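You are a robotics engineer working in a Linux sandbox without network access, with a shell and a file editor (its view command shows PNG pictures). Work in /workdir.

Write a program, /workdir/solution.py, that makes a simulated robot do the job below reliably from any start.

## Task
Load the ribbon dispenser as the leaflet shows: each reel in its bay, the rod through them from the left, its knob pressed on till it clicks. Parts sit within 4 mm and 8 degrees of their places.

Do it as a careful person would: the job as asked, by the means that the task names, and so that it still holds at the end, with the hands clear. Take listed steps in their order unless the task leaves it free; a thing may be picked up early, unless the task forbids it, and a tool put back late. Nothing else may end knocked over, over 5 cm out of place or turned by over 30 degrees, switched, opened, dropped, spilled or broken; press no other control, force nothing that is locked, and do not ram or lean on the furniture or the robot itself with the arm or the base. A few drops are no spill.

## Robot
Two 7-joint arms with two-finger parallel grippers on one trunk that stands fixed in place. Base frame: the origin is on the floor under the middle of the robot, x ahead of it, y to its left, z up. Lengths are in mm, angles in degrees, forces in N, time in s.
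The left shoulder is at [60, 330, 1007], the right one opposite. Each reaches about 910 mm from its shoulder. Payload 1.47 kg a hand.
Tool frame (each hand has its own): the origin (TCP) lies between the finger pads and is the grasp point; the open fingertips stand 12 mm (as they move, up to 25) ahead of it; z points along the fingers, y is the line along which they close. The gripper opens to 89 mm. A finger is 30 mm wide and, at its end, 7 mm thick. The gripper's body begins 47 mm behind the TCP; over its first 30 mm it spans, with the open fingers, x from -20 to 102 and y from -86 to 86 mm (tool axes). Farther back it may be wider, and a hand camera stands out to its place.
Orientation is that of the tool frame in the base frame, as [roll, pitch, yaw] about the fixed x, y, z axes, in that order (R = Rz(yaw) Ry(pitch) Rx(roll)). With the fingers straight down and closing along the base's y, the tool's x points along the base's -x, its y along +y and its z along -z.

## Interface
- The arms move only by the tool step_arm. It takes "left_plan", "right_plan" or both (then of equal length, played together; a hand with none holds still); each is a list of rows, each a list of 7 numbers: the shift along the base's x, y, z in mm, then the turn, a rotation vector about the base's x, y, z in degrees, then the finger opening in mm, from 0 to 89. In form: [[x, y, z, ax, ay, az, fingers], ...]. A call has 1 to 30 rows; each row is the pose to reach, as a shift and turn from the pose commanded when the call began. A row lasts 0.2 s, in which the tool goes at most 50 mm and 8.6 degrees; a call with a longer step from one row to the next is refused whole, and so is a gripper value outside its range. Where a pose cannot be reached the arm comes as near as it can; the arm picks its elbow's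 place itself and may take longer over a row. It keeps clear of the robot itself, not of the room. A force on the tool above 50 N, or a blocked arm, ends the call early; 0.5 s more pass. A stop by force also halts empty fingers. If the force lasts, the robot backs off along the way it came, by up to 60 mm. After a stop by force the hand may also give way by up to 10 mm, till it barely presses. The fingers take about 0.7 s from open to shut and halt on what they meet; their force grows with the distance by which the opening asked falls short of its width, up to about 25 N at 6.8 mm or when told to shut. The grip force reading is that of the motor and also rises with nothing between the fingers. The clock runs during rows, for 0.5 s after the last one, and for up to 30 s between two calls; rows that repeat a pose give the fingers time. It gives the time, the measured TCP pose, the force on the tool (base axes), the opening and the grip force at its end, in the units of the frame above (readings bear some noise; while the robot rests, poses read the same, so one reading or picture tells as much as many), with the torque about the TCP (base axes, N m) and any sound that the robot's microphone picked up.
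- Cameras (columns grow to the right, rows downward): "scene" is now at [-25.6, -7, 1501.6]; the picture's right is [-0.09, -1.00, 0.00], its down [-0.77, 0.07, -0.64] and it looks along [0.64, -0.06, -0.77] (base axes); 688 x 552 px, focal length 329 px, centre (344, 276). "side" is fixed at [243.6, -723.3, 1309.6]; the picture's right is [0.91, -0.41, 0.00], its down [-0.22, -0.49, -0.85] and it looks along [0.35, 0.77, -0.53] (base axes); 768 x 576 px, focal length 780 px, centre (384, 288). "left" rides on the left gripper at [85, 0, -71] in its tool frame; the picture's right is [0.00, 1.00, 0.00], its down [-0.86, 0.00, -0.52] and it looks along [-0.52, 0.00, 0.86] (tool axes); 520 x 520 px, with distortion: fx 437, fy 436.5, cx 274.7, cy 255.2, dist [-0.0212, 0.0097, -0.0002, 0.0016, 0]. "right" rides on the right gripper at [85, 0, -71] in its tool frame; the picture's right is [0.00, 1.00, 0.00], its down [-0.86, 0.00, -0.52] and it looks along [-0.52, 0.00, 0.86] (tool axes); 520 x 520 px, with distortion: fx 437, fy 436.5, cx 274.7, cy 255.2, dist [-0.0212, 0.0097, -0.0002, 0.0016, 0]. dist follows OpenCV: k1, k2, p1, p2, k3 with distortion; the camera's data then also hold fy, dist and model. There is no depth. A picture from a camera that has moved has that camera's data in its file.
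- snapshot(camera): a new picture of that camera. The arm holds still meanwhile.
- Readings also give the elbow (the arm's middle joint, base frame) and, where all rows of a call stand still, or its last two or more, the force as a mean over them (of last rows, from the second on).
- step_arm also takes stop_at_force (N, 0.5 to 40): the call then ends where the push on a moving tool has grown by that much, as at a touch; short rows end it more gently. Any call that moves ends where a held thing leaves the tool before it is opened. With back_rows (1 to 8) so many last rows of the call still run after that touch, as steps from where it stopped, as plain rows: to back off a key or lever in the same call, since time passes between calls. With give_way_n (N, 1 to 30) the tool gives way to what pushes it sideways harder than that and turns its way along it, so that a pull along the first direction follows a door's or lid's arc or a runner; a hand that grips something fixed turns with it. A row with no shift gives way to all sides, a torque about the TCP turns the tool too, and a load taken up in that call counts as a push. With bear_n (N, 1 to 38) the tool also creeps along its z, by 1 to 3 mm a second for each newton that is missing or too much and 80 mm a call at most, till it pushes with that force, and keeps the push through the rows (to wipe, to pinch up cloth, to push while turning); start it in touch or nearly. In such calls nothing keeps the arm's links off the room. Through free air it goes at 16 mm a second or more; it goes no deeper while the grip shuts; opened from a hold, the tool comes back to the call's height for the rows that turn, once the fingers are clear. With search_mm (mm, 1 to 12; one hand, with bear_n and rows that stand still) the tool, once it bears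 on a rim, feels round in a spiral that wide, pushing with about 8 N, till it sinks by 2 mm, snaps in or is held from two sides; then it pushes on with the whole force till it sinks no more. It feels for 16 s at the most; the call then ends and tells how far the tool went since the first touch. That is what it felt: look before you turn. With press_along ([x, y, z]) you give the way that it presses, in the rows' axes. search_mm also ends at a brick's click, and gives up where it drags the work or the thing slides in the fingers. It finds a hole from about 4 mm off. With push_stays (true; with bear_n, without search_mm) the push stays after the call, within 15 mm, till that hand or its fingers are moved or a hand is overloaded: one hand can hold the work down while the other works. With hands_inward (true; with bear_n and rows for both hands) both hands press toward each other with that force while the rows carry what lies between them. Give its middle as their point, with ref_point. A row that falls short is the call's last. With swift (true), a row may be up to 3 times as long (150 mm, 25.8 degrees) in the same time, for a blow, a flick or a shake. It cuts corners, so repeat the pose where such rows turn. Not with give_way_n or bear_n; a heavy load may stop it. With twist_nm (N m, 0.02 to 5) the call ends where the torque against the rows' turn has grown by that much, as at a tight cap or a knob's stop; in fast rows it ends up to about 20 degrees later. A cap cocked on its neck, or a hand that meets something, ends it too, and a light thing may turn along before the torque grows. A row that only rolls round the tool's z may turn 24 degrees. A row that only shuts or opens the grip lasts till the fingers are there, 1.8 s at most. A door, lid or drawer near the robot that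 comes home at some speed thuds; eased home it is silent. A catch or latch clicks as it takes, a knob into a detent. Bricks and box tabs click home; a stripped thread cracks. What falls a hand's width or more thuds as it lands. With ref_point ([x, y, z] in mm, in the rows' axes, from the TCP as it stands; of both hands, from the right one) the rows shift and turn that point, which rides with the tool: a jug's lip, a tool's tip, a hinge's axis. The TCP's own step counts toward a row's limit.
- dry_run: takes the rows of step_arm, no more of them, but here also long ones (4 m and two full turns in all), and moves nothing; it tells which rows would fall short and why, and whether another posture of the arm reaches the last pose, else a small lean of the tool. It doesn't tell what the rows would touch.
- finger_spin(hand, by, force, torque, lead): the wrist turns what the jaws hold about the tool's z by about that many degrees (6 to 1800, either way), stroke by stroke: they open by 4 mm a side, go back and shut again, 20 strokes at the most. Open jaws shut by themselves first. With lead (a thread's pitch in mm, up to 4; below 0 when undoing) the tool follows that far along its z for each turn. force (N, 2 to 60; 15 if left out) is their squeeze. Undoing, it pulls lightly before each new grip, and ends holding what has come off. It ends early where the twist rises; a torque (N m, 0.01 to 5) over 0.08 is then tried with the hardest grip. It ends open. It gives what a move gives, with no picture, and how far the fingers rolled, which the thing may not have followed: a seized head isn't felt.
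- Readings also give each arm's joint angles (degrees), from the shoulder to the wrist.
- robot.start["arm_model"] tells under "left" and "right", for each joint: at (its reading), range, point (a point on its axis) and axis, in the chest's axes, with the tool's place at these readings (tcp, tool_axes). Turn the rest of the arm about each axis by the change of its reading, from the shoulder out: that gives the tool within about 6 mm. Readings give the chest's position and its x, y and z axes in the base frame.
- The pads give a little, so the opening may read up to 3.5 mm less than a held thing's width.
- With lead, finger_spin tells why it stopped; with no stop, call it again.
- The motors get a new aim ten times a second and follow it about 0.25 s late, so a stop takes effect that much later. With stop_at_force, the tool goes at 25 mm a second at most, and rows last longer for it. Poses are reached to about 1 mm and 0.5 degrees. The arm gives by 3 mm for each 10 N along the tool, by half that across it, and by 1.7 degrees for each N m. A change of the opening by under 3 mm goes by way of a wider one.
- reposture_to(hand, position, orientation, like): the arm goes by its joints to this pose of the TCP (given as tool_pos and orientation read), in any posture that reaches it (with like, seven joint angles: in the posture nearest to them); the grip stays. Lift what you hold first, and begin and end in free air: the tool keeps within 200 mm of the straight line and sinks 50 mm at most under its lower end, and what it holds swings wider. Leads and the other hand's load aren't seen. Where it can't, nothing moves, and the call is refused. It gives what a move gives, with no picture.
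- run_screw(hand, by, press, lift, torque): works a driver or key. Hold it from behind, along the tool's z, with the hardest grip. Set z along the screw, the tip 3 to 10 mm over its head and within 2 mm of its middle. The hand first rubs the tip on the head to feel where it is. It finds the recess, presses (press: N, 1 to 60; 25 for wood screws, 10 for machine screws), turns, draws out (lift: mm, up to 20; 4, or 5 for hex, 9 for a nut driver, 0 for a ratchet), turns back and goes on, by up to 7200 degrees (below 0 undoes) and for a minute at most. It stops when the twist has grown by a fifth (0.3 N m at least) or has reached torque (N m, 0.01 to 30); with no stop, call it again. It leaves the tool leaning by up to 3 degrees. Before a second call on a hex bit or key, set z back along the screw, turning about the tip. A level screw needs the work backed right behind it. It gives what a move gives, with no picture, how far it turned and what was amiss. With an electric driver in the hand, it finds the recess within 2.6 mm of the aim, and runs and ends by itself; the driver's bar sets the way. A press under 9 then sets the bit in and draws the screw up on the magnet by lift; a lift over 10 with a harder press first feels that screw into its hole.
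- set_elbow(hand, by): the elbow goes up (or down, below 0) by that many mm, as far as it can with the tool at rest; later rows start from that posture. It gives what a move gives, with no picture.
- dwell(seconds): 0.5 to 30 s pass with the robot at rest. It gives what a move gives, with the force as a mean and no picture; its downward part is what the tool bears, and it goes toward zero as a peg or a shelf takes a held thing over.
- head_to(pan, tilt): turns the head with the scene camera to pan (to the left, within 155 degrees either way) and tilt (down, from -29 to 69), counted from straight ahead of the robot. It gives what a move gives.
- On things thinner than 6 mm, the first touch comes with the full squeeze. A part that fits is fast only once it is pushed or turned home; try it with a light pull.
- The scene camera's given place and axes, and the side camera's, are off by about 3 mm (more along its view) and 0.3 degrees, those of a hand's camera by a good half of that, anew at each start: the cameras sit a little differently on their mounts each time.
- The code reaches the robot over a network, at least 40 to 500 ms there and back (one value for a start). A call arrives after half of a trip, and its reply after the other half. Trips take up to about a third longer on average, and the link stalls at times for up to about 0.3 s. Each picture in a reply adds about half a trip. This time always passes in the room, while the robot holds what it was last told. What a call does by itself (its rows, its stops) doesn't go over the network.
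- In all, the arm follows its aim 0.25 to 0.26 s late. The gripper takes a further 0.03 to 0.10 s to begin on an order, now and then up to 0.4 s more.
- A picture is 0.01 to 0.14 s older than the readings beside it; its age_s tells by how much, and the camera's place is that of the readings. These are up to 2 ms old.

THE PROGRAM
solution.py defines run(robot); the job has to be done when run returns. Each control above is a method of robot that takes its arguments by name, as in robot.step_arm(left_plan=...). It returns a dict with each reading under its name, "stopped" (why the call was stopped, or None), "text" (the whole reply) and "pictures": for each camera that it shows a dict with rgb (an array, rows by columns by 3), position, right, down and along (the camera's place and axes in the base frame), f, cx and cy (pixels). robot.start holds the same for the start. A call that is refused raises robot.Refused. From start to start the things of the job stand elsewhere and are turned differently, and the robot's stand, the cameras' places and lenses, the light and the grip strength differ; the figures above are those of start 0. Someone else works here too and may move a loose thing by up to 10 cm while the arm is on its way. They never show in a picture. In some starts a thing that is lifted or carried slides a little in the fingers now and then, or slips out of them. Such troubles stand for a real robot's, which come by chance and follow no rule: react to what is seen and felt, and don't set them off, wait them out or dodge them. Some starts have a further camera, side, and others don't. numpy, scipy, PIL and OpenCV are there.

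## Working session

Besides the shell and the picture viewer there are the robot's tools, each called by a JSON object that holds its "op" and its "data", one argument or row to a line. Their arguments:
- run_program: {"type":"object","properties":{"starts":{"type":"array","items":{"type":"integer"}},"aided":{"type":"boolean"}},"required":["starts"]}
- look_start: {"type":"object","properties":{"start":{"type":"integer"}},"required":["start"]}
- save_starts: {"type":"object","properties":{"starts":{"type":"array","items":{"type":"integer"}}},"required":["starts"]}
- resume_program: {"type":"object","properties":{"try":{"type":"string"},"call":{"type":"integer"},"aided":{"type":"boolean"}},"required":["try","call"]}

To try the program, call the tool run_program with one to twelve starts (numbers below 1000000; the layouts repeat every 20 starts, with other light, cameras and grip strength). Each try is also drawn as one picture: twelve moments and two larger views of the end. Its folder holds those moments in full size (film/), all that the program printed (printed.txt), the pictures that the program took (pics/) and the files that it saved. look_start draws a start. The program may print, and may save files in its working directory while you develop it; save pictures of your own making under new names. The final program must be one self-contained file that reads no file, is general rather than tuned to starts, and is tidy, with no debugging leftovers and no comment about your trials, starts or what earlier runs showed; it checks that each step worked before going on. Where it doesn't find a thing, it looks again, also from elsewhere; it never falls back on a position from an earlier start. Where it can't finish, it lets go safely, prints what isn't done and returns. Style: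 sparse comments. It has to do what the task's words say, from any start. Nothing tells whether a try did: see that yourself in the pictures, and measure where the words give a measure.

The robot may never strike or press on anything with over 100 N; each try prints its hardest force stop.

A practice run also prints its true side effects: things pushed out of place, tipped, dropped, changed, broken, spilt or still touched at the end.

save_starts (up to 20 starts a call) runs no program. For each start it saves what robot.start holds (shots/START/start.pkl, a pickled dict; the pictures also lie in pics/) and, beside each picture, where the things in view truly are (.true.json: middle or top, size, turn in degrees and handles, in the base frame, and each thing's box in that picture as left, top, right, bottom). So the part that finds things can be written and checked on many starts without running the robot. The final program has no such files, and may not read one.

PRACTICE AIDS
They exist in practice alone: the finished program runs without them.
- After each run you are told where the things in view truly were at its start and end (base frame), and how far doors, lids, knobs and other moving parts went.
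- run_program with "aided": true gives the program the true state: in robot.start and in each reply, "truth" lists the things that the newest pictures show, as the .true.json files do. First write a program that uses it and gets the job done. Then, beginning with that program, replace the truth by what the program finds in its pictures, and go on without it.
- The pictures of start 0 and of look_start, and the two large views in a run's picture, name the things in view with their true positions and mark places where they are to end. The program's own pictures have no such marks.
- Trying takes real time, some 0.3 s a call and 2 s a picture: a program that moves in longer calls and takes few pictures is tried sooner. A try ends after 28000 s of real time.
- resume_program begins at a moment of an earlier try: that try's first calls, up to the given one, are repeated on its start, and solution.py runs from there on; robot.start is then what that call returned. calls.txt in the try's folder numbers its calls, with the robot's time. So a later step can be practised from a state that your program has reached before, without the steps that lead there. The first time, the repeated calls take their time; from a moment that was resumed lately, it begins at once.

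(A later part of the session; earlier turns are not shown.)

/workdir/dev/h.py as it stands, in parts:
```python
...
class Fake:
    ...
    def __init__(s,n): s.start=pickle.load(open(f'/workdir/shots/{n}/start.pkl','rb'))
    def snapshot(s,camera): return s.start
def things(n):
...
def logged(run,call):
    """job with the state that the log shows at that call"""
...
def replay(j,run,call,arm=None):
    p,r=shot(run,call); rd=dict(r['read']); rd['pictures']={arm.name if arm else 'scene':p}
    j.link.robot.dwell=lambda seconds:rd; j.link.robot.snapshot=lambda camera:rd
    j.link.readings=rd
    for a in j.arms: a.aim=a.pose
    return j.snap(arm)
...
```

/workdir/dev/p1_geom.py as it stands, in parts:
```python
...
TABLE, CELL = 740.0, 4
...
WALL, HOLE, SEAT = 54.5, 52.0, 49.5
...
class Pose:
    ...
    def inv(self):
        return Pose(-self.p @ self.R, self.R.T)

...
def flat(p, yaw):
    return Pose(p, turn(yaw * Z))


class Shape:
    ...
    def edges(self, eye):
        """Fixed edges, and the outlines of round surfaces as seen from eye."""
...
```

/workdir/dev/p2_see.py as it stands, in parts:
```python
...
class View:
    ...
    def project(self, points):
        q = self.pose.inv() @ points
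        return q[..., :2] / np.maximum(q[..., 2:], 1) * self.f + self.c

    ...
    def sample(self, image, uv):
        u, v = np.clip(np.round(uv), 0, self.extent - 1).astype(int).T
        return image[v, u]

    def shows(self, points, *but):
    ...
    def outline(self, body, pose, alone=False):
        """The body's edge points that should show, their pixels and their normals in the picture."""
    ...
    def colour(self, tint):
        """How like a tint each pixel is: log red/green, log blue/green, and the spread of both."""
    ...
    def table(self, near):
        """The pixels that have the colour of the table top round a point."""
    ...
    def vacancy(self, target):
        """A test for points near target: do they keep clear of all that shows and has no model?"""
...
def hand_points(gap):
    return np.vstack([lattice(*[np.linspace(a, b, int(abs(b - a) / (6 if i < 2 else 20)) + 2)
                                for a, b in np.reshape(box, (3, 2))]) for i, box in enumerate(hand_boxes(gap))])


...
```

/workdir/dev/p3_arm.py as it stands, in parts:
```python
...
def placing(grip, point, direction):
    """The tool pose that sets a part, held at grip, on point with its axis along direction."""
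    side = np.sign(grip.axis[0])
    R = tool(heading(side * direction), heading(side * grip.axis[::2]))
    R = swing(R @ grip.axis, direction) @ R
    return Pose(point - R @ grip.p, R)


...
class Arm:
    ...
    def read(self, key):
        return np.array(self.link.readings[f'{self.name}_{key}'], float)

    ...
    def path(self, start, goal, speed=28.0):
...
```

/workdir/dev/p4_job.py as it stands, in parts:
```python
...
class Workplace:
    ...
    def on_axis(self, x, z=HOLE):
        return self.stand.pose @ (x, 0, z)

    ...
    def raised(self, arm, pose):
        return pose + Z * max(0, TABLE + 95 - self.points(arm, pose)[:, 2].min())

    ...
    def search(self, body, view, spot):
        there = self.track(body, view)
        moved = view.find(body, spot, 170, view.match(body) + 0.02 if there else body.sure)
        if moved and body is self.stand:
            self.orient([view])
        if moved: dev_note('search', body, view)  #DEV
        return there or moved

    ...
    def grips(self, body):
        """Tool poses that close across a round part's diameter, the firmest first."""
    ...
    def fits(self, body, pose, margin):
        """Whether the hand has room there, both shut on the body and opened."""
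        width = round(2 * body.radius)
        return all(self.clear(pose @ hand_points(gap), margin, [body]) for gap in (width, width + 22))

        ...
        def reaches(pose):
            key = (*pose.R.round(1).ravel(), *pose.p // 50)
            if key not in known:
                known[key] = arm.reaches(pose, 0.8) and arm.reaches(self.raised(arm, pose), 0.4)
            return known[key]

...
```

View /workdir/v/a.png

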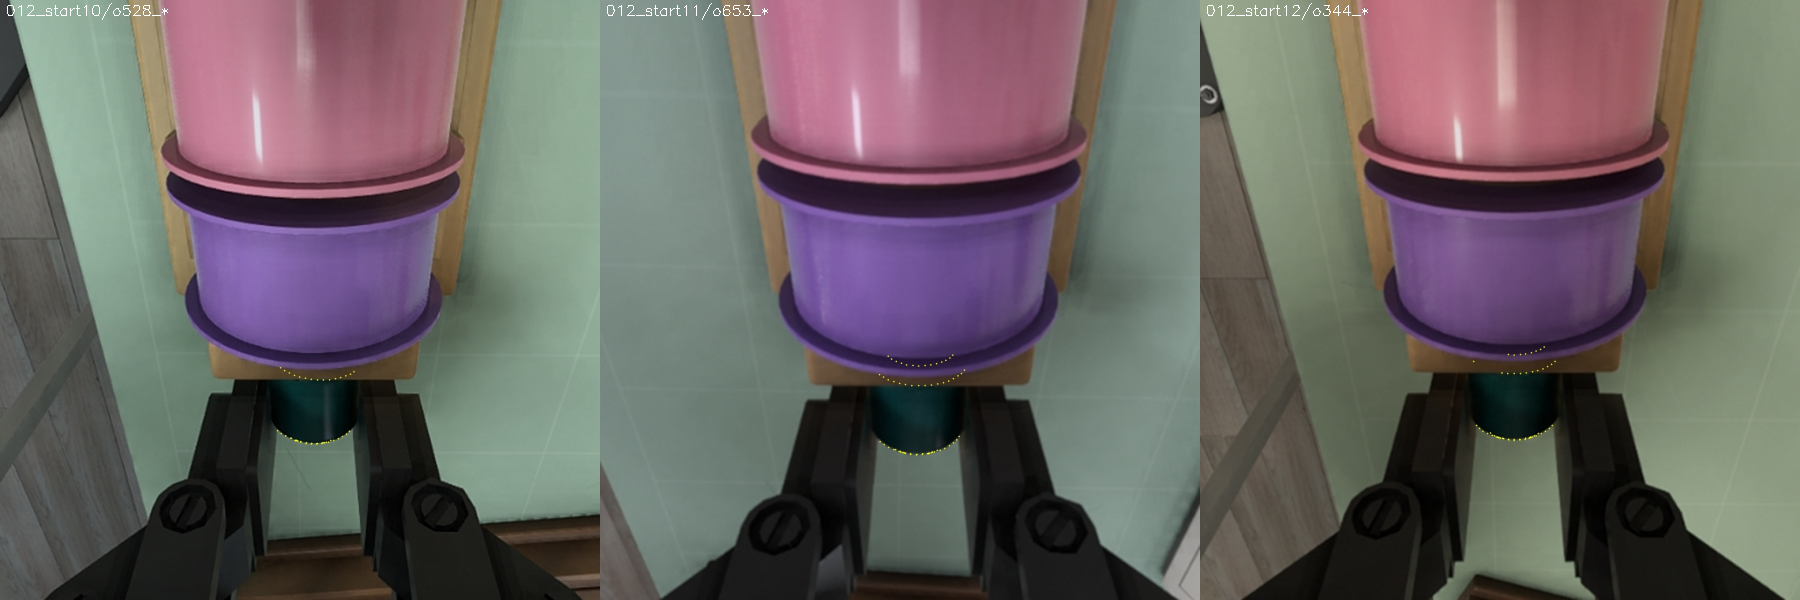

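```bash
cd /workdir; cat > dev/t9.py <<'EOF'
from h import *
ims=[]
for run,call in (('012_start3',260),('012_start6',285),('012_start8',610)):
    L=[l for l in open(f'/workdir/runs/{run}/calls.txt') if 'snapshot' in l]; call=max(int(l.split()[0]) for l in L if int(l.split()[0])<=call)
    cam=[l.split()[3] for l in open(f'/workdir/runs/{run}/log.txt') if l.startswith(f'  {call} ')][0]
    j=logged(run,call+3); knob=j.knob; stand=j.stand; arm=j.right
    v=replay(j,run,call,getattr(j,cam))
    def uses(grip): return [placing(grip, j.on_axis(WALL + 10, knob.place.p[2]), -stand.pose.axis)]
    vacant=v.vacancy(knob); G=j.grips(knob)
    c=collections.Counter()
    for pose in G[::5]:
        r=(arm.reaches(pose,.8), arm.reaches(j.raised(arm,pose),.4), *[vacant(pose @ (hand_points(44) - back * Z)) for back in (0, 25, 48)], j.fits(knob,pose,2))
        u=uses(pose.inv()@knob.pose)[0]; c[''.join('01'[int(x)] for x in r+(arm.reaches(u,.8),j.fits(knob,u,2)))]+=1
    print(run,call,cam,knob.pose.p,len(G),c.most_common(8))
    im=v.rgb.copy(); t=v.table(knob.pose.p); im[~t]=im[~t]*.5+(100,0,0)
    P=G[0]@hand_points(44); P=P[P[:,2]<TABLE+68]
    for q in v.project(P): cv2.circle(im,tuple(q.round().astype(int).tolist()),1,(0,0,255),-1)
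    ims.append(im)
cv2.imwrite('a.png',np.hstack(ims)[...,::-1])
EOF
python dev/t9.py
```

```text
012_start3 260 right [601.6 108.  750.8] 336 [('11011110', 20), ('00011110', 11), ('11011010', 10), ('11011011', 7), ('11000010', 7), ('00011100', 4), ('00011111', 3), ('11001010', 2)]
012_start6 285 right [ 553.3 -145.3  750.9] 330 [('11011110', 23), ('00011110', 13), ('00011111', 5), ('11011010', 5), ('00011010', 4), ('00001110', 3), ('11000110', 3), ('11011111', 2)]
012_start8 610 right [666.5 -37.1 750.5] 313 [('11111010', 37), ('00111010', 14), ('11111011', 8), ('11111000', 4)][ WARN:0@8.832] global loadsave.cpp:1063 imwrite_ Unsupported depth image for selected encoder is fallbacked to CV_8U.
```

View /workdir/v/a.png

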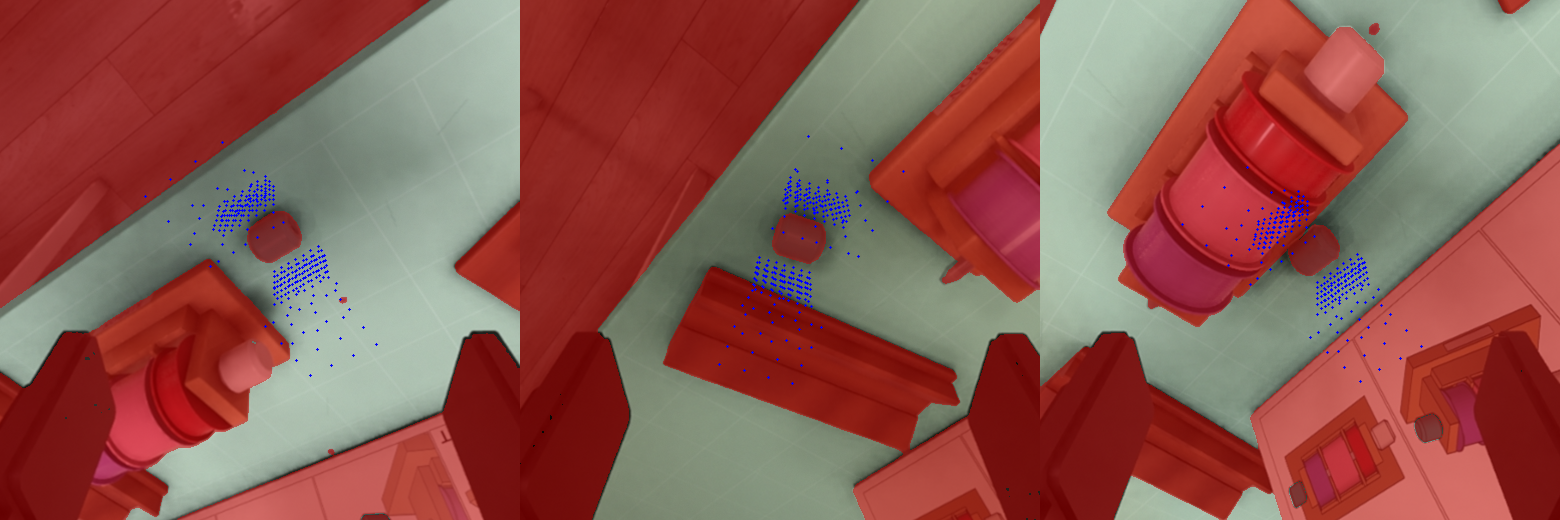

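```bash
cd /workdir; for s in 8 13 14; do echo == $s; grep -B5 -A7 'slipped out' runs/012_start$s/log.txt | grep -v 'n3 \[.\{30,45\}\]  ->.*gap [6-8]' | cut -c1-190 | sed 's/stopped in row \([0-9]*\).*/STOP row \1/; s/None snapshot.*/snap/' | grep -v '^track\|^verify\|snap$'; grep '^search' runs/012_start$s/log.txt | cut -c1-150; done
```

```text
== 8
  281 514.0 right n8 [  5.5  -1.2 -31.2   0.    0.    0.   76. ] 4 -> [626.3, -235.7, 791.9] F [0.3, 0.1, 0.9] gap 75.8 J [  2 113  22]  
  282 515.7 right n3 [0. 0. 0. 0. 0. 0. 0.]  -> [626.0, -235.3, 791.8] F [-0.04, 0.2, 0.28] gap 54.0 J [  2 113  22]  
  283 517.9 right n7 [ 0.   0.  84.3 -0.  -0.   0.   0. ]  -> [624.7, -234.5, 877.3] F [-0.37, 0.43, 0.11] gap 0.0 J [  2 111  20] STOP row 7
  285 521.0 right n3 [ 0.  0.  0.  0.  0.  0. 74.]  -> [624.7, -234.6, 877.3] F [-0.19, -0.08, -0.06] gap 73.9 J [  2 111  20]  
TROUBLE the pink reel slipped out of the fingers
  288 530.6 right n30 [-36.2 242.1  14.2 -12.1   6.3 135.9  89. ]  -> [588.0, 7.5, 891.3] F [0.11, 0.12, 0.33] gap 89.0 J [ 29  82 -86]  
--
  470 907.0 left n9 [  0.7   1.3 -33.1   0.    0.    0.   44. ] 4 -> [616.7, 280.0, 784.0] F [-1.0, 0.3, -0.3] gap 44.2 J [  7 107 -94]  
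  471 908.1 left n2 [-0.2 -0.1  1.5 -0.  -0.1 -0.1 44. ]  -> [616.7, 279.8, 786.2] F [0.3, -0.1, -0.1] gap 44.2 J [  8 107 -94]  
  472 909.8 left n3 [0. 0. 0. 0. 0. 0. 0.]  -> [616.8, 279.8, 786.0] F [0.36, -0.21, 0.1] gap 21.8 J [  8 107 -94]  
  473 911.8 left n6 [ 0.   0.  77.7  0.   0.   0.   0. ]  -> [618.7, 280.3, 862.6] F [-0.23, 0.5, 0.24] gap 0.0 J [  9 104 -95] STOP row 6
  475 914.7 left n3 [ 0.  0.  0.  0.  0.  0. 41.]  -> [618.7, 280.3, 862.5] F [-0.33, 0.14, -0.13] gap 41.4 J [  9 104 -95]  
TROUBLE the rod slipped out of the fingers
  476 916.0 left n3 [ 0.   0.  -0.1  0.   0.   0.  41. ]  -> [618.7, 280.3, 862.5] F [0.03, -0.09, 0.02] gap 41.4 J [  9 104 -95]  
  478 921.2 left n15 [-268.7  149.7  167.5    0.    -0.1   32.6   41. ]  -> [349.7, 430.1, 1029.4] F [-0.39, -0.21, 0.04] gap 41.4 J [ -3 137 -87]  
  479 926.1 right n21 [ 239.   437.6 -136.8   -1.1   -0.    59.9   89. ]  -> [589.3, 8.3, 890.1] F [0.54, -0.5, -0.51] gap 89.0 J [ 31  81 -86]  
--
  558 1087.5 left n7 [ 0.  0. 82. -0.  0.  0.  0.]  -> [645.7, 156.4, 866.8] F [-0.14, -0.02, -0.04] gap 22.0 J [ 23  88 102]  
  561 1093.1 left n16 [ -75.9 -295.6   -1.     0.2   -0.2  -57.1    0. ]  -> [570.2, -139.0, 864.3] F [0.03, -0.28, 0.0] gap 0.0 J [31 53 73]  {'heard': 'thud'}
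  562 1094.8 left n3 [ 0.  0.  0.  0.  0.  0. 42.]  -> [570.2, -139.0, 864.5] F [0.03, -0.12, -0.25] gap 41.8 J [31 53 73]  
TROUBLE the knob slipped out of the fingers
  563 1096.1 left n3 [ 0.4  0.3 -0.5  0.   0.   0.1 42. ]  -> [570.2, -139.9, 864.5] F [0.24, -0.07, 0.33] gap 41.8 J [31 53 73]  
  565 1103.3 left n25 [-220.2  569.   165.5    0.1    0.4  -89.7   42. ]  -> [349.2, 428.5, 1029.0] F [-0.12, 0.09, -0.2] gap 41.8 J [  4 138 -91]  
  566 1108.3 right n21 [ 239.1  437.3 -138.4   -0.9   -0.1   60.2   89. ]  -> [588.3, 6.8, 891.4] F [0.15, 0.17, -0.02] gap 89.0 J [ 25  82 -88]  
--
  593 1173.0 right n7 [ 0.   0.  95.4 -0.  -0.   0.   0. ]  -> [684.2, -75.9, 871.4] F [0.06, 0.26, -0.2] gap 22.2 J [37 71 82]  
  596 1177.4 right n20 [-115.7  -67.8   -2.5    1.6    0.1  -91.1    0. ]  -> [632.5, -105.5, 871.5] F [-0.8, 0.2, -0.7] gap 0.2 J [ 32  83 121] STOP row 10
  598 1180.3 right n3 [ 0.  0.  0.  0.  0.  0. 42.]  -> [632.5, -105.0, 871.6] F [0.1, -0.08, 0.0] gap 42.3 J [ 32  83 121]  
TROUBLE the knob slipped out of the fingers
  599 1181.5 left n3 [-0.3 -0.9 -0.6  0.  -0.  -0.  42. ]  -> [349.1, 427.4, 1027.7] F [0.46, -0.08, -0.18] gap 41.8 J [  4 138 -91]  
  600 1182.8 right n3 [ 0.   0.5  0.1  0.   0.   0.1 42. ]  -> [632.3, -103.9, 871.6] F [0.03, 0.25, -0.26] gap 42.3 J [ 32  83 121]  
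  601 1189.9 right n30 [-34.8  90.   15.9  -1.1  12.  167.9  89. ]  -> [597.4, -14.7, 886.6] F [-0.3, -0.7, -0.5] gap 88.8 J [ 64  82 -34]  
  602 1193.4 right n14 [-8.6 22.2  3.9 -1.9 -0.7 41.5 89. ]  -> [589.2, 8.2, 891.5] F [-0.13, 0.0, 0.12] gap 88.8 J [ 68  78 -71]  
search stand [612.39 -66.74 737.65] yaw 165.86 pitch -0.00 match [0.54]  ([612.0, -64.0, 774.0], 166.0, 0)
search red reel [ 696.39 -241.71  777.8 ] yaw -6.08 pitch 0.11 match [0.61]  ([697.0, -242.0, 777.0], 174.0, 90)
search pink reel [ 627.92 -234.53  778.08] yaw -6.14 pitch 0.15 match [0.67]  ([628.0, -235.0, 777.0], 84.0, 90)
search pink reel [ 612.39 -223.9   775.35] yaw 84.27 pitch -64.93 match [0.68]  ([613.0, -224.0, 775.0], -15.0, 25)
search purple reel [ 754.52 -247.44  778.13] yaw -6.12 pitch 0.38 match [0.62]  ([755.0, -248.0, 777.0], -96.0, 90)
search rod [615.16 273.04 766.18] yaw -102.57 pitch -0.13 match [0.77]  ([602.0, 211.0, 766.0], -70.0, 90)
search rod [615.56 273.45 766.41] yaw -102.72 pitch 0.35 match [0.78]  ([602.0, 212.0, 766.0], 168.0, 90)
search knob [645.14 156.23 763.63] yaw 76.92 pitch -0.80 match [0.69]  ([645.0, 156.0, 764.0], -14.0, 90)
search knob [681.42 -72.85 749.33] yaw 141.09 pitch -0.81 match [0.57]  ([682.0, -73.0, 751.0], -129.0, 90)
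search knob [667.27 -36.37 750.05] yaw 81.68 pitch -0.85 match [0.52]  ([667.0, -37.0, 751.0], -9.0, 90)
== 13
  25 56.2 right n4 [  0.4  -0.6 -39.6   0.2  -0.   -0.1  89. ]  -> [620.4, -89.7, 816.7] F [0.26, -0.08, -0.01] gap 88.7 J [22 91  9]  
  26 58.7 right n9 [  0.   0. -35.   0.   0.   0.  89.] 5 -> [622.0, -89.1, 783.3] F [0.0, 0.3, 0.1] gap 88.7 J [23 91 10]  
  27 60.5 right n3 [0. 0. 0. 0. 0. 0. 0.]  -> [621.4, -89.2, 783.4] F [-0.16, 0.57, 0.37] gap 60.0 J [23 91 10]  
  28 64.3 right n16 [-18.7  61.1   8.6  -0.1  -0.   65.2   0. ]  -> [606.5, -29.7, 797.9] F [0.78, -4.41, 7.23] gap 5.1 J [ 34  87 -43]  
  29 66.6 right n3 [ 0.  0.  0.  0.  0.  0. 80.]  -> [606.3, -29.3, 797.9] F [-0.12, -0.32, 0.09] gap 80.1 J [ 34  87 -43]  
TROUBLE the stand slipped out of the fingers
  32 70.6 right n5 [ 0.   0.  53.1 -0.   0.   0.  80. ]  -> [603.8, -28.3, 849.8] F [-0.06, -0.22, 0.25] gap 80.1 J [ 36  85 -45]  
  33 73.4 right n10 [-20.9  26.6  40.8  -1.1  -0.2  41.1  89. ]  -> [583.2, -1.3, 888.6] F [-0.11, 0.34, -0.26] gap 88.8 J [ 44  84 -81]  
likeliest [0.52 0.43]
search stand [620.74 -89.28 741.68] yaw -154.93 pitch 0.00 match [0.53]  ([621.0, -88.0, 774.0], -155.0, 0)
search stand [634.15 -32.16 740.  ] yaw -91.33 pitch 0.00 match [0.52]  ([634.0, -32.0, 774.0], -91.0, 0)
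search red reel [ 645.28 -273.14  777.54] yaw 7.45 pitch -0.31 match [0.6]  ([645.0, -273.0, 777.0], -173.0, 90)
search pink reel [ 576.46 -281.78  778.26] yaw 7.60 pitch -0.14 match [0.6]  ([577.0, -282.0, 777.0], -81.0, 90)
search purple reel [ 701.7  -265.59  778.32] yaw 7.67 pitch -0.12 match [0.6]  ([702.0, -266.0, 777.0], -83.0, 90)
== 14
  175 429.2 right n9 [  4.5   0.2 -32.2   0.    0.    0.   76. ] 4 -> [557.1, -349.0, 791.3] F [-0.2, 0.1, 0.7] gap 75.7 J [ -6 131 -17]  
  176 430.7 right n3 [0. 0. 0. 0. 0. 0. 0.]  -> [557.2, -348.9, 791.4] F [0.03, 0.18, 0.11] gap 53.7 J [ -6 131 -17]  
  177 432.8 right n7 [ 0.   0.  84.5  0.  -0.   0.   0. ]  -> [555.6, -350.1, 876.5] F [-0.3, 0.01, -0.25] gap 53.7 J [ -8 129 -14]  
  178 436.8 right n19 [ 46.  322.3  -9.6  -0.1   0.1  82.9   0. ]  -> [601.5, -34.8, 875.3] F [-1.5, 0.8, -0.2] gap 0.0 J [ 13  93 -63] STOP row 17
  180 439.8 right n3 [ 0.  0.  0.  0.  0.  0. 73.]  -> [601.9, -35.6, 875.4] F [-0.05, 0.05, 0.09] gap 73.2 J [ 13  93 -63]  
TROUBLE the pink reel slipped out of the fingers
  181 441.3 left n3 [ 0.  0.  0.  0.  0.  0. 89.]  -> [350.0, 429.6, 1030.1] F [-0.04, -0.03, -0.07] gap 88.8 J [  1 137 -90]  
  183 446.0 right n12 [-22.9  34.5  15.9 -10.1  -3.8  42.3  89. ]  -> [579.6, -1.5, 891.7] F [-0.51, -0.12, 0.12] gap 88.6 J [ 18  86 -91]  
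search stand [601.11 -90.36 736.05] yaw 110.85 pitch -0.00 match [0.54]  ([600.0, -90.0, 774.0], 111.0, 0)
search red reel [ 627.66 -338.6   777.31] yaw 7.43 pitch 0.08 match [0.63]  ([628.0, -339.0, 777.0], -173.0, 90)
search pink reel [ 559.25 -347.08  777.89] yaw 7.59 pitch 0.26 match [0.67]  ([560.0, -348.0, 777.0], -79.0, 90)
search pink reel [ 571.68 -155.06  758.33] yaw 28.95 pitch -89.18 match [0.6]  ([572.0, -156.0, 757.0], 86.0, 0)
search pink reel [ 551.64 -143.15  768.64] yaw 20.12 pitch 0.22 match [0.58]  ([552.0, -144.0, 767.0], 110.0, 90)
```

```bash
cd /workdir; cat > dev/t10.py <<'EOF'
from h import *
np.set_printoptions(precision=2)
for run in sorted(os.path.basename(d) for d in glob.glob('/workdir/runs/012_*')):
    L=open(f'/workdir/runs/{run}/log.txt').read().splitlines(); calls=[]
    for l in L:
        if l.startswith('  ') and 'snapshot' in l: c,cam=int(l.split()[0]),l.split()[3]
        if l.startswith('track stand') and cam=='right':
            m=float(re.search(r'match \[(.*?)\]',l)[1]); calls.append((m,c,l))
    calls=[c for c in calls if c[1]>50 and c[1]<420]
    if not calls: continue
    calls.sort(); out=[]
    for m,c,l in calls[:1]+calls[len(calls)//2:][:1]:
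        j=logged(run,c); s=j.stand; g=re.search(r'\[(.*?)\] yaw (\S+)',l); s.local=flat(np.array(g[1].split(),float),float(g[2]))
        v=replay(j,run,c,j.right)
        _,uv,n=v.outline(s,s.pose); off,clear=v.edges(uv,n,2); e=(clear*np.exp(-.5*off**2)).max(1).mean()
        P=s.pose@s.shape.skin; uv2=v.project(P[v.shows(P,s)])
        ch=v.sample(v.chroma,uv2); t=v.table(s.pose.p)
        out.append(f'{c} m{m:.2f} e{e:.2f} n{len(uv)} k{len(uv2)} {np.median(ch,0) if len(ch) else 0} like{v.sample(v.colour(s.tint),uv2).mean():.2f} tab{np.median(v.chroma[t],0)}')
    print(run[4:],' | '.join(out))
EOF
python dev/t10.py 2>&1 | grep -v Warn
```

```text
start10 192 m0.32 e0.47 n313 k14 [ 0.11 -0.3 ] like0.18 tab[-0.16 -0.11] | 171 m0.56 e0.52 n724 k24 [ 0.16 -0.34] like0.77 tab[-0.16 -0.11]
start11 160 m0.32 e0.37 n308 k14 [ 0.16 -0.24] like0.31 tab[-0.12 -0.05] | 382 m0.43 e0.40 n219 k14 [ 0.18 -0.23] like0.48 tab[-0.13 -0.05]
start12 325 m0.43 e0.49 n91 k6 [ 0.24 -0.09] like0.39 tab[-0.08 -0.17] | 168 m0.54 e0.54 n384 k16 [ 0.22 -0.36] like0.96 tab[-0.08 -0.16]
start13 100 m0.45 e0.43 n358 k14 [ 0.2  -0.33] like0.88 tab[-0.1  -0.14] | 386 m0.47 e0.44 n583 k21 [ 0.22 -0.34] like0.94 tab[-0.1  -0.13]
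start14 319 m0.18 e0.44 n355 k14 [ 0.12 -0.21] like0.05 tab[-0.15 -0.04] | 149 m0.47 e0.50 n359 k16 [ 0.14 -0.28] like0.37 tab[-0.15 -0.04]
start2 84 m0.46 e0.44 n352 k14 [ 0.22 -0.39] like0.96 tab[-0.06 -0.19] | 140 m0.48 e0.45 n521 k19 [ 0.21 -0.35] like0.93 tab[-0.06 -0.2 ]
start3 342 m0.41 e0.41 n442 k14 [ 0.21 -0.29] like0.81 tab[-0.1  -0.08] | 150 m0.47 e0.44 n280 k14 [ 0.21 -0.25] like0.65 tab[-0.1  -0.09]
start5 287 m0.46 e0.42 n90 k6 [ 0.22 -0.05] like0.47 tab[-0.1  -0.16] | 235 m0.56 e0.55 n504 k17 [ 0.22 -0.36] like0.92 tab[-0.14 -0.11]
start6 166 m0.43 e0.41 n455 k19 [ 0.22 -0.34] like0.88 tab[-0.09 -0.16] | 384 m0.47 e0.44 n452 k14 [ 0.23 -0.38] like0.94 tab[-0.1  -0.16]
start7 61 m0.29 e0.29 n862 k26 [ 0.22 -0.38] like0.77 tab[-0.12 -0.14] | 103 m0.54 e0.54 n828 k26 [ 0.22 -0.39] like0.86 tab[-0.12 -0.14]
Traceback (most recent call last):
  File "/workdir/dev/t10.py", line 17, in <module>
    ch=v.sample(v.chroma,uv2); t=v.table(s.pose.p)
                                 ~~~~~~~^^^^^^^^^^
  File "/workdir/dev/p2_see.py", line 102, in table
    raise Trouble('the table does not show')
p1_geom.Trouble: the table does not show
```

```bash
cd /workdir; wc -l dev/*.py; cat dev/p1_geom.py
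```

```text
   113 dev/base.py
    11 dev/build.py
    18 dev/fit1.py
     5 dev/fit2.py
    24 dev/fit3.py
    34 dev/fit4.py
    80 dev/fitdims.py
    65 dev/h.py
    13 dev/m.py
    48 dev/p0_dev.py
   292 dev/p1_geom.py
   294 dev/p2_see.py
   190 dev/p3_arm.py
   670 dev/p4_job.py
    17 dev/sum.py
    20 dev/t1.py
    19 dev/t10.py
    36 dev/t2.py
    20 dev/t3.py
    25 dev/t4.py
    18 dev/t5.py
     9 dev/t6.py
    18 dev/t7.py
     7 dev/t8.py
    19 dev/t9.py
    31 dev/tu.py
    28 dev/u.py
  2124 total
"""Loads the ribbon dispenser: three reels into their bays, the rod from the left, then the knob."""
import collections
import contextlib
import functools
import itertools

import cv2
import numpy as np
from scipy.spatial import ConvexHull
from scipy.spatial.transform import Rotation

X, Y, Z = np.eye(3)
TABLE, CELL = 740.0, 4
GRID = np.arange(330, 900, CELL), np.arange(-600, 500, CELL)

# The stand's x runs from its left wall to its right one; the x of a round part is its axis.
WALL, HOLE, SEAT = 54.5, 52.0, 49.5
REEL, KNOB, SHAFT = 27.0, 11.0, 4.0
SHOULDER, TIP = 12.0, 138.5


class Trouble(Exception):
    pass


def turn(v):
    return cv2.Rodrigues(np.radians(np.asarray(v, float)))[0]


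def angles(R):
    return Rotation.from_matrix(R).as_rotvec(degrees=True)


def wrap(a):
    return (a + 180) % 360 - 180


def size(v):
    return np.linalg.norm(v, axis=-1)


def unit(v):
    return v / (size(v)[..., None] + 1e-9)


def heading(v):
    return np.degrees(np.arctan2(v[1], v[0]))


def between(a, b):
    return np.degrees(np.arctan2(size(np.cross(a, b)), a @ b))


def swing(a, b):
    """The least rotation that takes direction a to direction b."""
    return turn(unit(np.cross(a, b)) * between(a, b))


def lattice(*ranges):
    return np.stack(np.meshgrid(*ranges, indexing='ij'), -1).reshape(-1, len(ranges))


class Pose:
    def __init__(self, p=(0, 0, 0), R=np.eye(3)):
        self.p, self.R = np.array(p, float), np.array(R, float)

    def __matmul__(self, other):
        if isinstance(other, Pose):
            return Pose(self @ other.p, self.R @ other.R)
        return np.asarray(other, float) @ self.R.T + self.p

    def __add__(self, shift):
        return Pose(self.p + shift, self.R)

    def inv(self):
        return Pose(-self.p @ self.R, self.R.T)

    def nudged(self, step):
        return Pose(self.p + step[:3], turn(step[3:]) @ self.R)

    def step_to(self, other):
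        return np.r_[other.p - self.p, angles(other.R @ self.R.T)]

    def near(self, other, mm, degrees):
        step = self.step_to(other)
        return size(step[:3]) < mm and size(step[3:]) < degrees

    @property
    def axis(self):
        return self.R[:, 0]

    @property
    def yaw(self):
        return heading(self.axis)


def flat(p, yaw):
    return Pose(p, turn(yaw * Z))


class Shape:
    """Convex solids, with points along the edges that a camera can see on them."""

    def __init__(self, step=2.0):
        self.step = step
        self.solids, self.cones = [], []
        self.points = self.tangents = self.corners = self.skin = self.moat = np.zeros((0, 3))

    def add(self, points, tangents):
        self.points = np.r_[self.points, points]
        self.tangents = np.r_[self.tangents, np.broadcast_to(tangents, points.shape)]

    def spread(self, a, b):
        n = max(1, int(size(b - a) / self.step + 0.3))
        return a + np.outer((np.arange(n) + 0.5) / n, b - a)

    def line(self, a, b):
        a, b = np.array(a, float), np.array(b, float)
        self.add(self.spread(a, b), unit(b - a))

    def ring(self, x, r, z=0.0, n=None):
        n = n or int(6.3 * r / self.step) + 6
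        t = np.arange(n) * 2 * np.pi / n
        c, s = np.cos(t), np.sin(t)
        return np.c_[np.full(n, x), r * c, z + r * s], np.c_[0 * t, -s, c]

    def solid(self, corners):
        self.solids.append(np.unique(ConvexHull(corners).equations.round(5), axis=0))
        self.corners = np.r_[self.corners, corners]

    def prism(self, x0, x1, outline, edges=True):
        a, b = (np.c_[np.full(len(outline), x), outline] for x in (x0, x1))
        self.solid(np.r_[a, b])
        for i in range(len(outline) if edges else 0):
            for p, q in ((a[i - 1], a[i]), (b[i - 1], b[i]), (a[i], b[i])):
                if max(p[2], q[2]) > 0:
                    self.line(p, q)

    def box(self, x0, x1, y0, y1, z0, z1, edges=True):
        self.prism(x0, x1, [(y0, z0), (y1, z0), (y1, z1), (y0, z1)], edges)

    def lathe(self, profile, rings):
        self.solid(np.vstack([self.ring(x, r, n=20)[0] for x, r in profile]))
        self.cones += list(zip(profile, profile[1:]))
        for i in rings:
            self.add(*self.ring(*profile[i]))

    def edges(self, eye):
        """Fixed edges, and the outlines of round surfaces as seen from eye."""
        points, tangents = [self.points], [self.tangents]
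        for (x0, r0), (x1, r1) in self.cones:
            c = (r0 + (eye[0] - x0) * (r1 - r0) / (x1 - x0)) / (size(eye[1:]) + 1e-9)
            if abs(c) < 1:
                for t in np.arctan2(eye[2], eye[1]) + np.array([-1, 1]) * np.arccos(c):
                    out = np.array([0, np.cos(t), np.sin(t)])
                    a, b = x0 * X + r0 * out, x1 * X + r1 * out
                    points.append(self.spread(a, b))
                    tangents.append(np.broadcast_to(unit(b - a), points[-1].shape))
        return np.vstack(points), np.vstack(tangents)

    def hides(self, eye, points, grow=-0.25):
        hidden = np.zeros(len(points), bool)
        for planes in self.solids:
            start = planes[:, :3] @ eye + planes[:, 3] - grow
            rate = (points - eye) @ planes[:, :3].T + 1e-9
            t = -start / rate
            hidden |= np.where(rate < 0, t, 0).max(1) < np.where(rate > 0, t, 1).min(1)
        return hidden

    def distance(self, points):
        return min((points @ s[:, :3].T + s[:, 3]).max(1).min() for s in self.solids)


class Body:
    """A thing of the job; one that is held or loaded rides with its carrier."""

    level, grip, tilt, sure = False, (-11.0, 11.0), 10, 0.42

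    def __init__(self, name, step):
        self.name, self.shape = name, Shape(step)
        self.local = self.carrier = None

    @property
    def pose(self):
        return self.carrier.pose @ self.local if self.carrier else self.local

    @pose.setter
    def pose(self, pose):
        self.local = self.carrier.pose.inv() @ pose if self.carrier else pose

    @property
    def held(self):
        return bool(self.carrier) and (not isinstance(self.carrier, Body) or self.carrier.held)

    def ride(self, carrier):
        pose, self.carrier = self.pose, carrier
        self.pose = pose

    def drop(self):
        x, y, z = self.pose.p
        self.pose = flat((x, y, TABLE if self.level else min(z, TABLE + HOLE)), self.pose.yaw)


class Stand(Body):
    level, radius, middle, sure, tint = True, 45.0, 25.0, 0.35, (0.24, -0.39, 0.07, 0.12)

    def __init__(self):
        super().__init__('stand', 2.5)
        s = self.shape
        s.box(-68, 68, -42, 42, 0, 13)
        for side, divider in ((-1, -23.3), (1, 15.35)):
            s.box(side * 44.5, side * WALL, -19.8, 19.8, 13, 67.7)
            rail = [(9.2, 13), (30, 13), (30, 35.3), (26.1, 35.3), (9.2, 21.1)]
            s.prism(-44.4, 44.4, np.array(rail) * (side, 1))
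            s.box(divider - 1.4, divider + 1.4, -30, 30, 13, 41.7)
            for x in (44.5, WALL):
                s.add(*s.ring(side * x, 5.8, HOLE))
        self.foot = lattice(np.linspace(-68, 68, 9), np.linspace(-42, 42, 5), [0])
        s.skin = np.r_[lattice(np.linspace(-62, 62, 7), [-36, 36], [10]),
                       lattice([-50, 50], [-14, 14], [20, 40, 62])]

    def lies(self):
        return [(turn(yaw * Z), [0.0]) for yaw in range(0, 360, 6)]


class Leaflet(Body):
    level, radius, middle, tint = True, 130.0, 130.0, (0.04, -0.08, 0.07, 0.08)

    def __init__(self):
        super().__init__('leaflet', 8.0)
        s = self.shape
        s.prism(-210, 210, [(0, 0), (143, 265), (195, 265), (195, 0)], edges=False)
        face = [(-209, 0, 1), (-209, 143, 265), (209, 143, 265), (209, 0, 1)]
        for i in range(4):
            s.line(face[i - 1], face[i])
        s.skin = np.array([(x, 143 * t, 265 * t) for x, t in lattice(np.linspace(-195, 195, 9), [0.04, 0.45, 0.95])])


class Reel(Body):
    radius, middle, sunk = REEL, 35.0, 17.0

    def __init__(self, name, width, bay, tint):
        super().__init__(name, 2.5)
        self.half, self.place, self.tint = width / 2, Pose((bay, 0, SEAT)), tint
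        self.grip = (-self.half, self.half)
        s, inner = self.shape, self.half - 1.5
        for side in (-1, 1):
            s.lathe(sorted([(side * self.half, REEL), (side * inner, REEL)]), [0, 1])
            for r in (5.7, 8.8, 16):
                s.add(*s.ring(side * self.half, r))
        s.lathe([(-inner, 24.2), (inner, 24.2)], [0, 1])
        s.skin = np.vstack([s.ring(x * inner, 22, n=12)[0] for x in (-1, 0, 1)])

    def lies(self):
        rolling = [(turn(yaw * Z), [27, 38, 50]) for yaw in range(0, 180, 10)]
        leaning = [(turn(yaw * Z) @ turn(pitch * Y), [30, 48, 66, 84])
                   for yaw in range(0, 360, 20) for pitch in (25, 55)]
        return rolling + leaning + [(turn(90 * Y), self.half + np.array([0, 12, 24, 42, 66]))]


class Rod(Body):
    radius, middle, sunk, tint, tilt = KNOB, 22.0, 1.5, (0.035, -0.065, 0.06, 0.08), 20
    place = Pose((-WALL - SHOULDER, 0, HOLE - 0.5))

    def __init__(self):
        super().__init__('rod', 2.5)
        s = self.shape
        s.lathe([(-12, 7.8), (-9.3, KNOB), (9.3, KNOB), (SHOULDER, 7.8)], [0, 1, 2, 3])
        s.lathe([(SHOULDER, SHAFT), (TIP - 6.4, SHAFT), (TIP, 1.8)], [])
        s.add(*s.ring(TIP, 1.8, n=16))
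        s.skin = np.r_[s.ring(-6, 7, n=6)[0], s.ring(6, 7, n=6)[0], np.outer(np.linspace(20, 130, 12), X)]
        s.moat = np.r_[lattice(np.linspace(25, 125, 6), [-9, 9], [0]), lattice([-6, 6], [-16, 16], [0])]

    def lies(self):
        slopes = ((1.5, [12, 26, 51]), (-14, [12]), (12, [36]))
        return [(turn(yaw * Z) @ turn(pitch * Y), heights) for yaw in range(0, 360, 3) for pitch, heights in slopes]


class Knob(Body):
    """Its hole opens toward its x."""

    radius, middle, sunk, tint = KNOB, 20.0, 6.0, (-0.64, -0.04, 0.2, 0.1)
    place = flat((WALL + 13.5, 0, HOLE - 0.7), 180)

    def __init__(self):
        super().__init__('knob', 1.5)
        s = self.shape
        s.lathe([(-12, 8.1), (-9.1, KNOB), (9.1, KNOB), (12, 8.1)], [0, 1, 2, 3])
        s.skin = np.r_[s.ring(-8, 8.5, n=8)[0], s.ring(8, 8.5, n=8)[0]]

    def lies(self):
        return [(turn(yaw * Z), [11, 23, 51]) for yaw in range(0, 180, 15)] + [(turn(90 * Y), [12, 22])]
```

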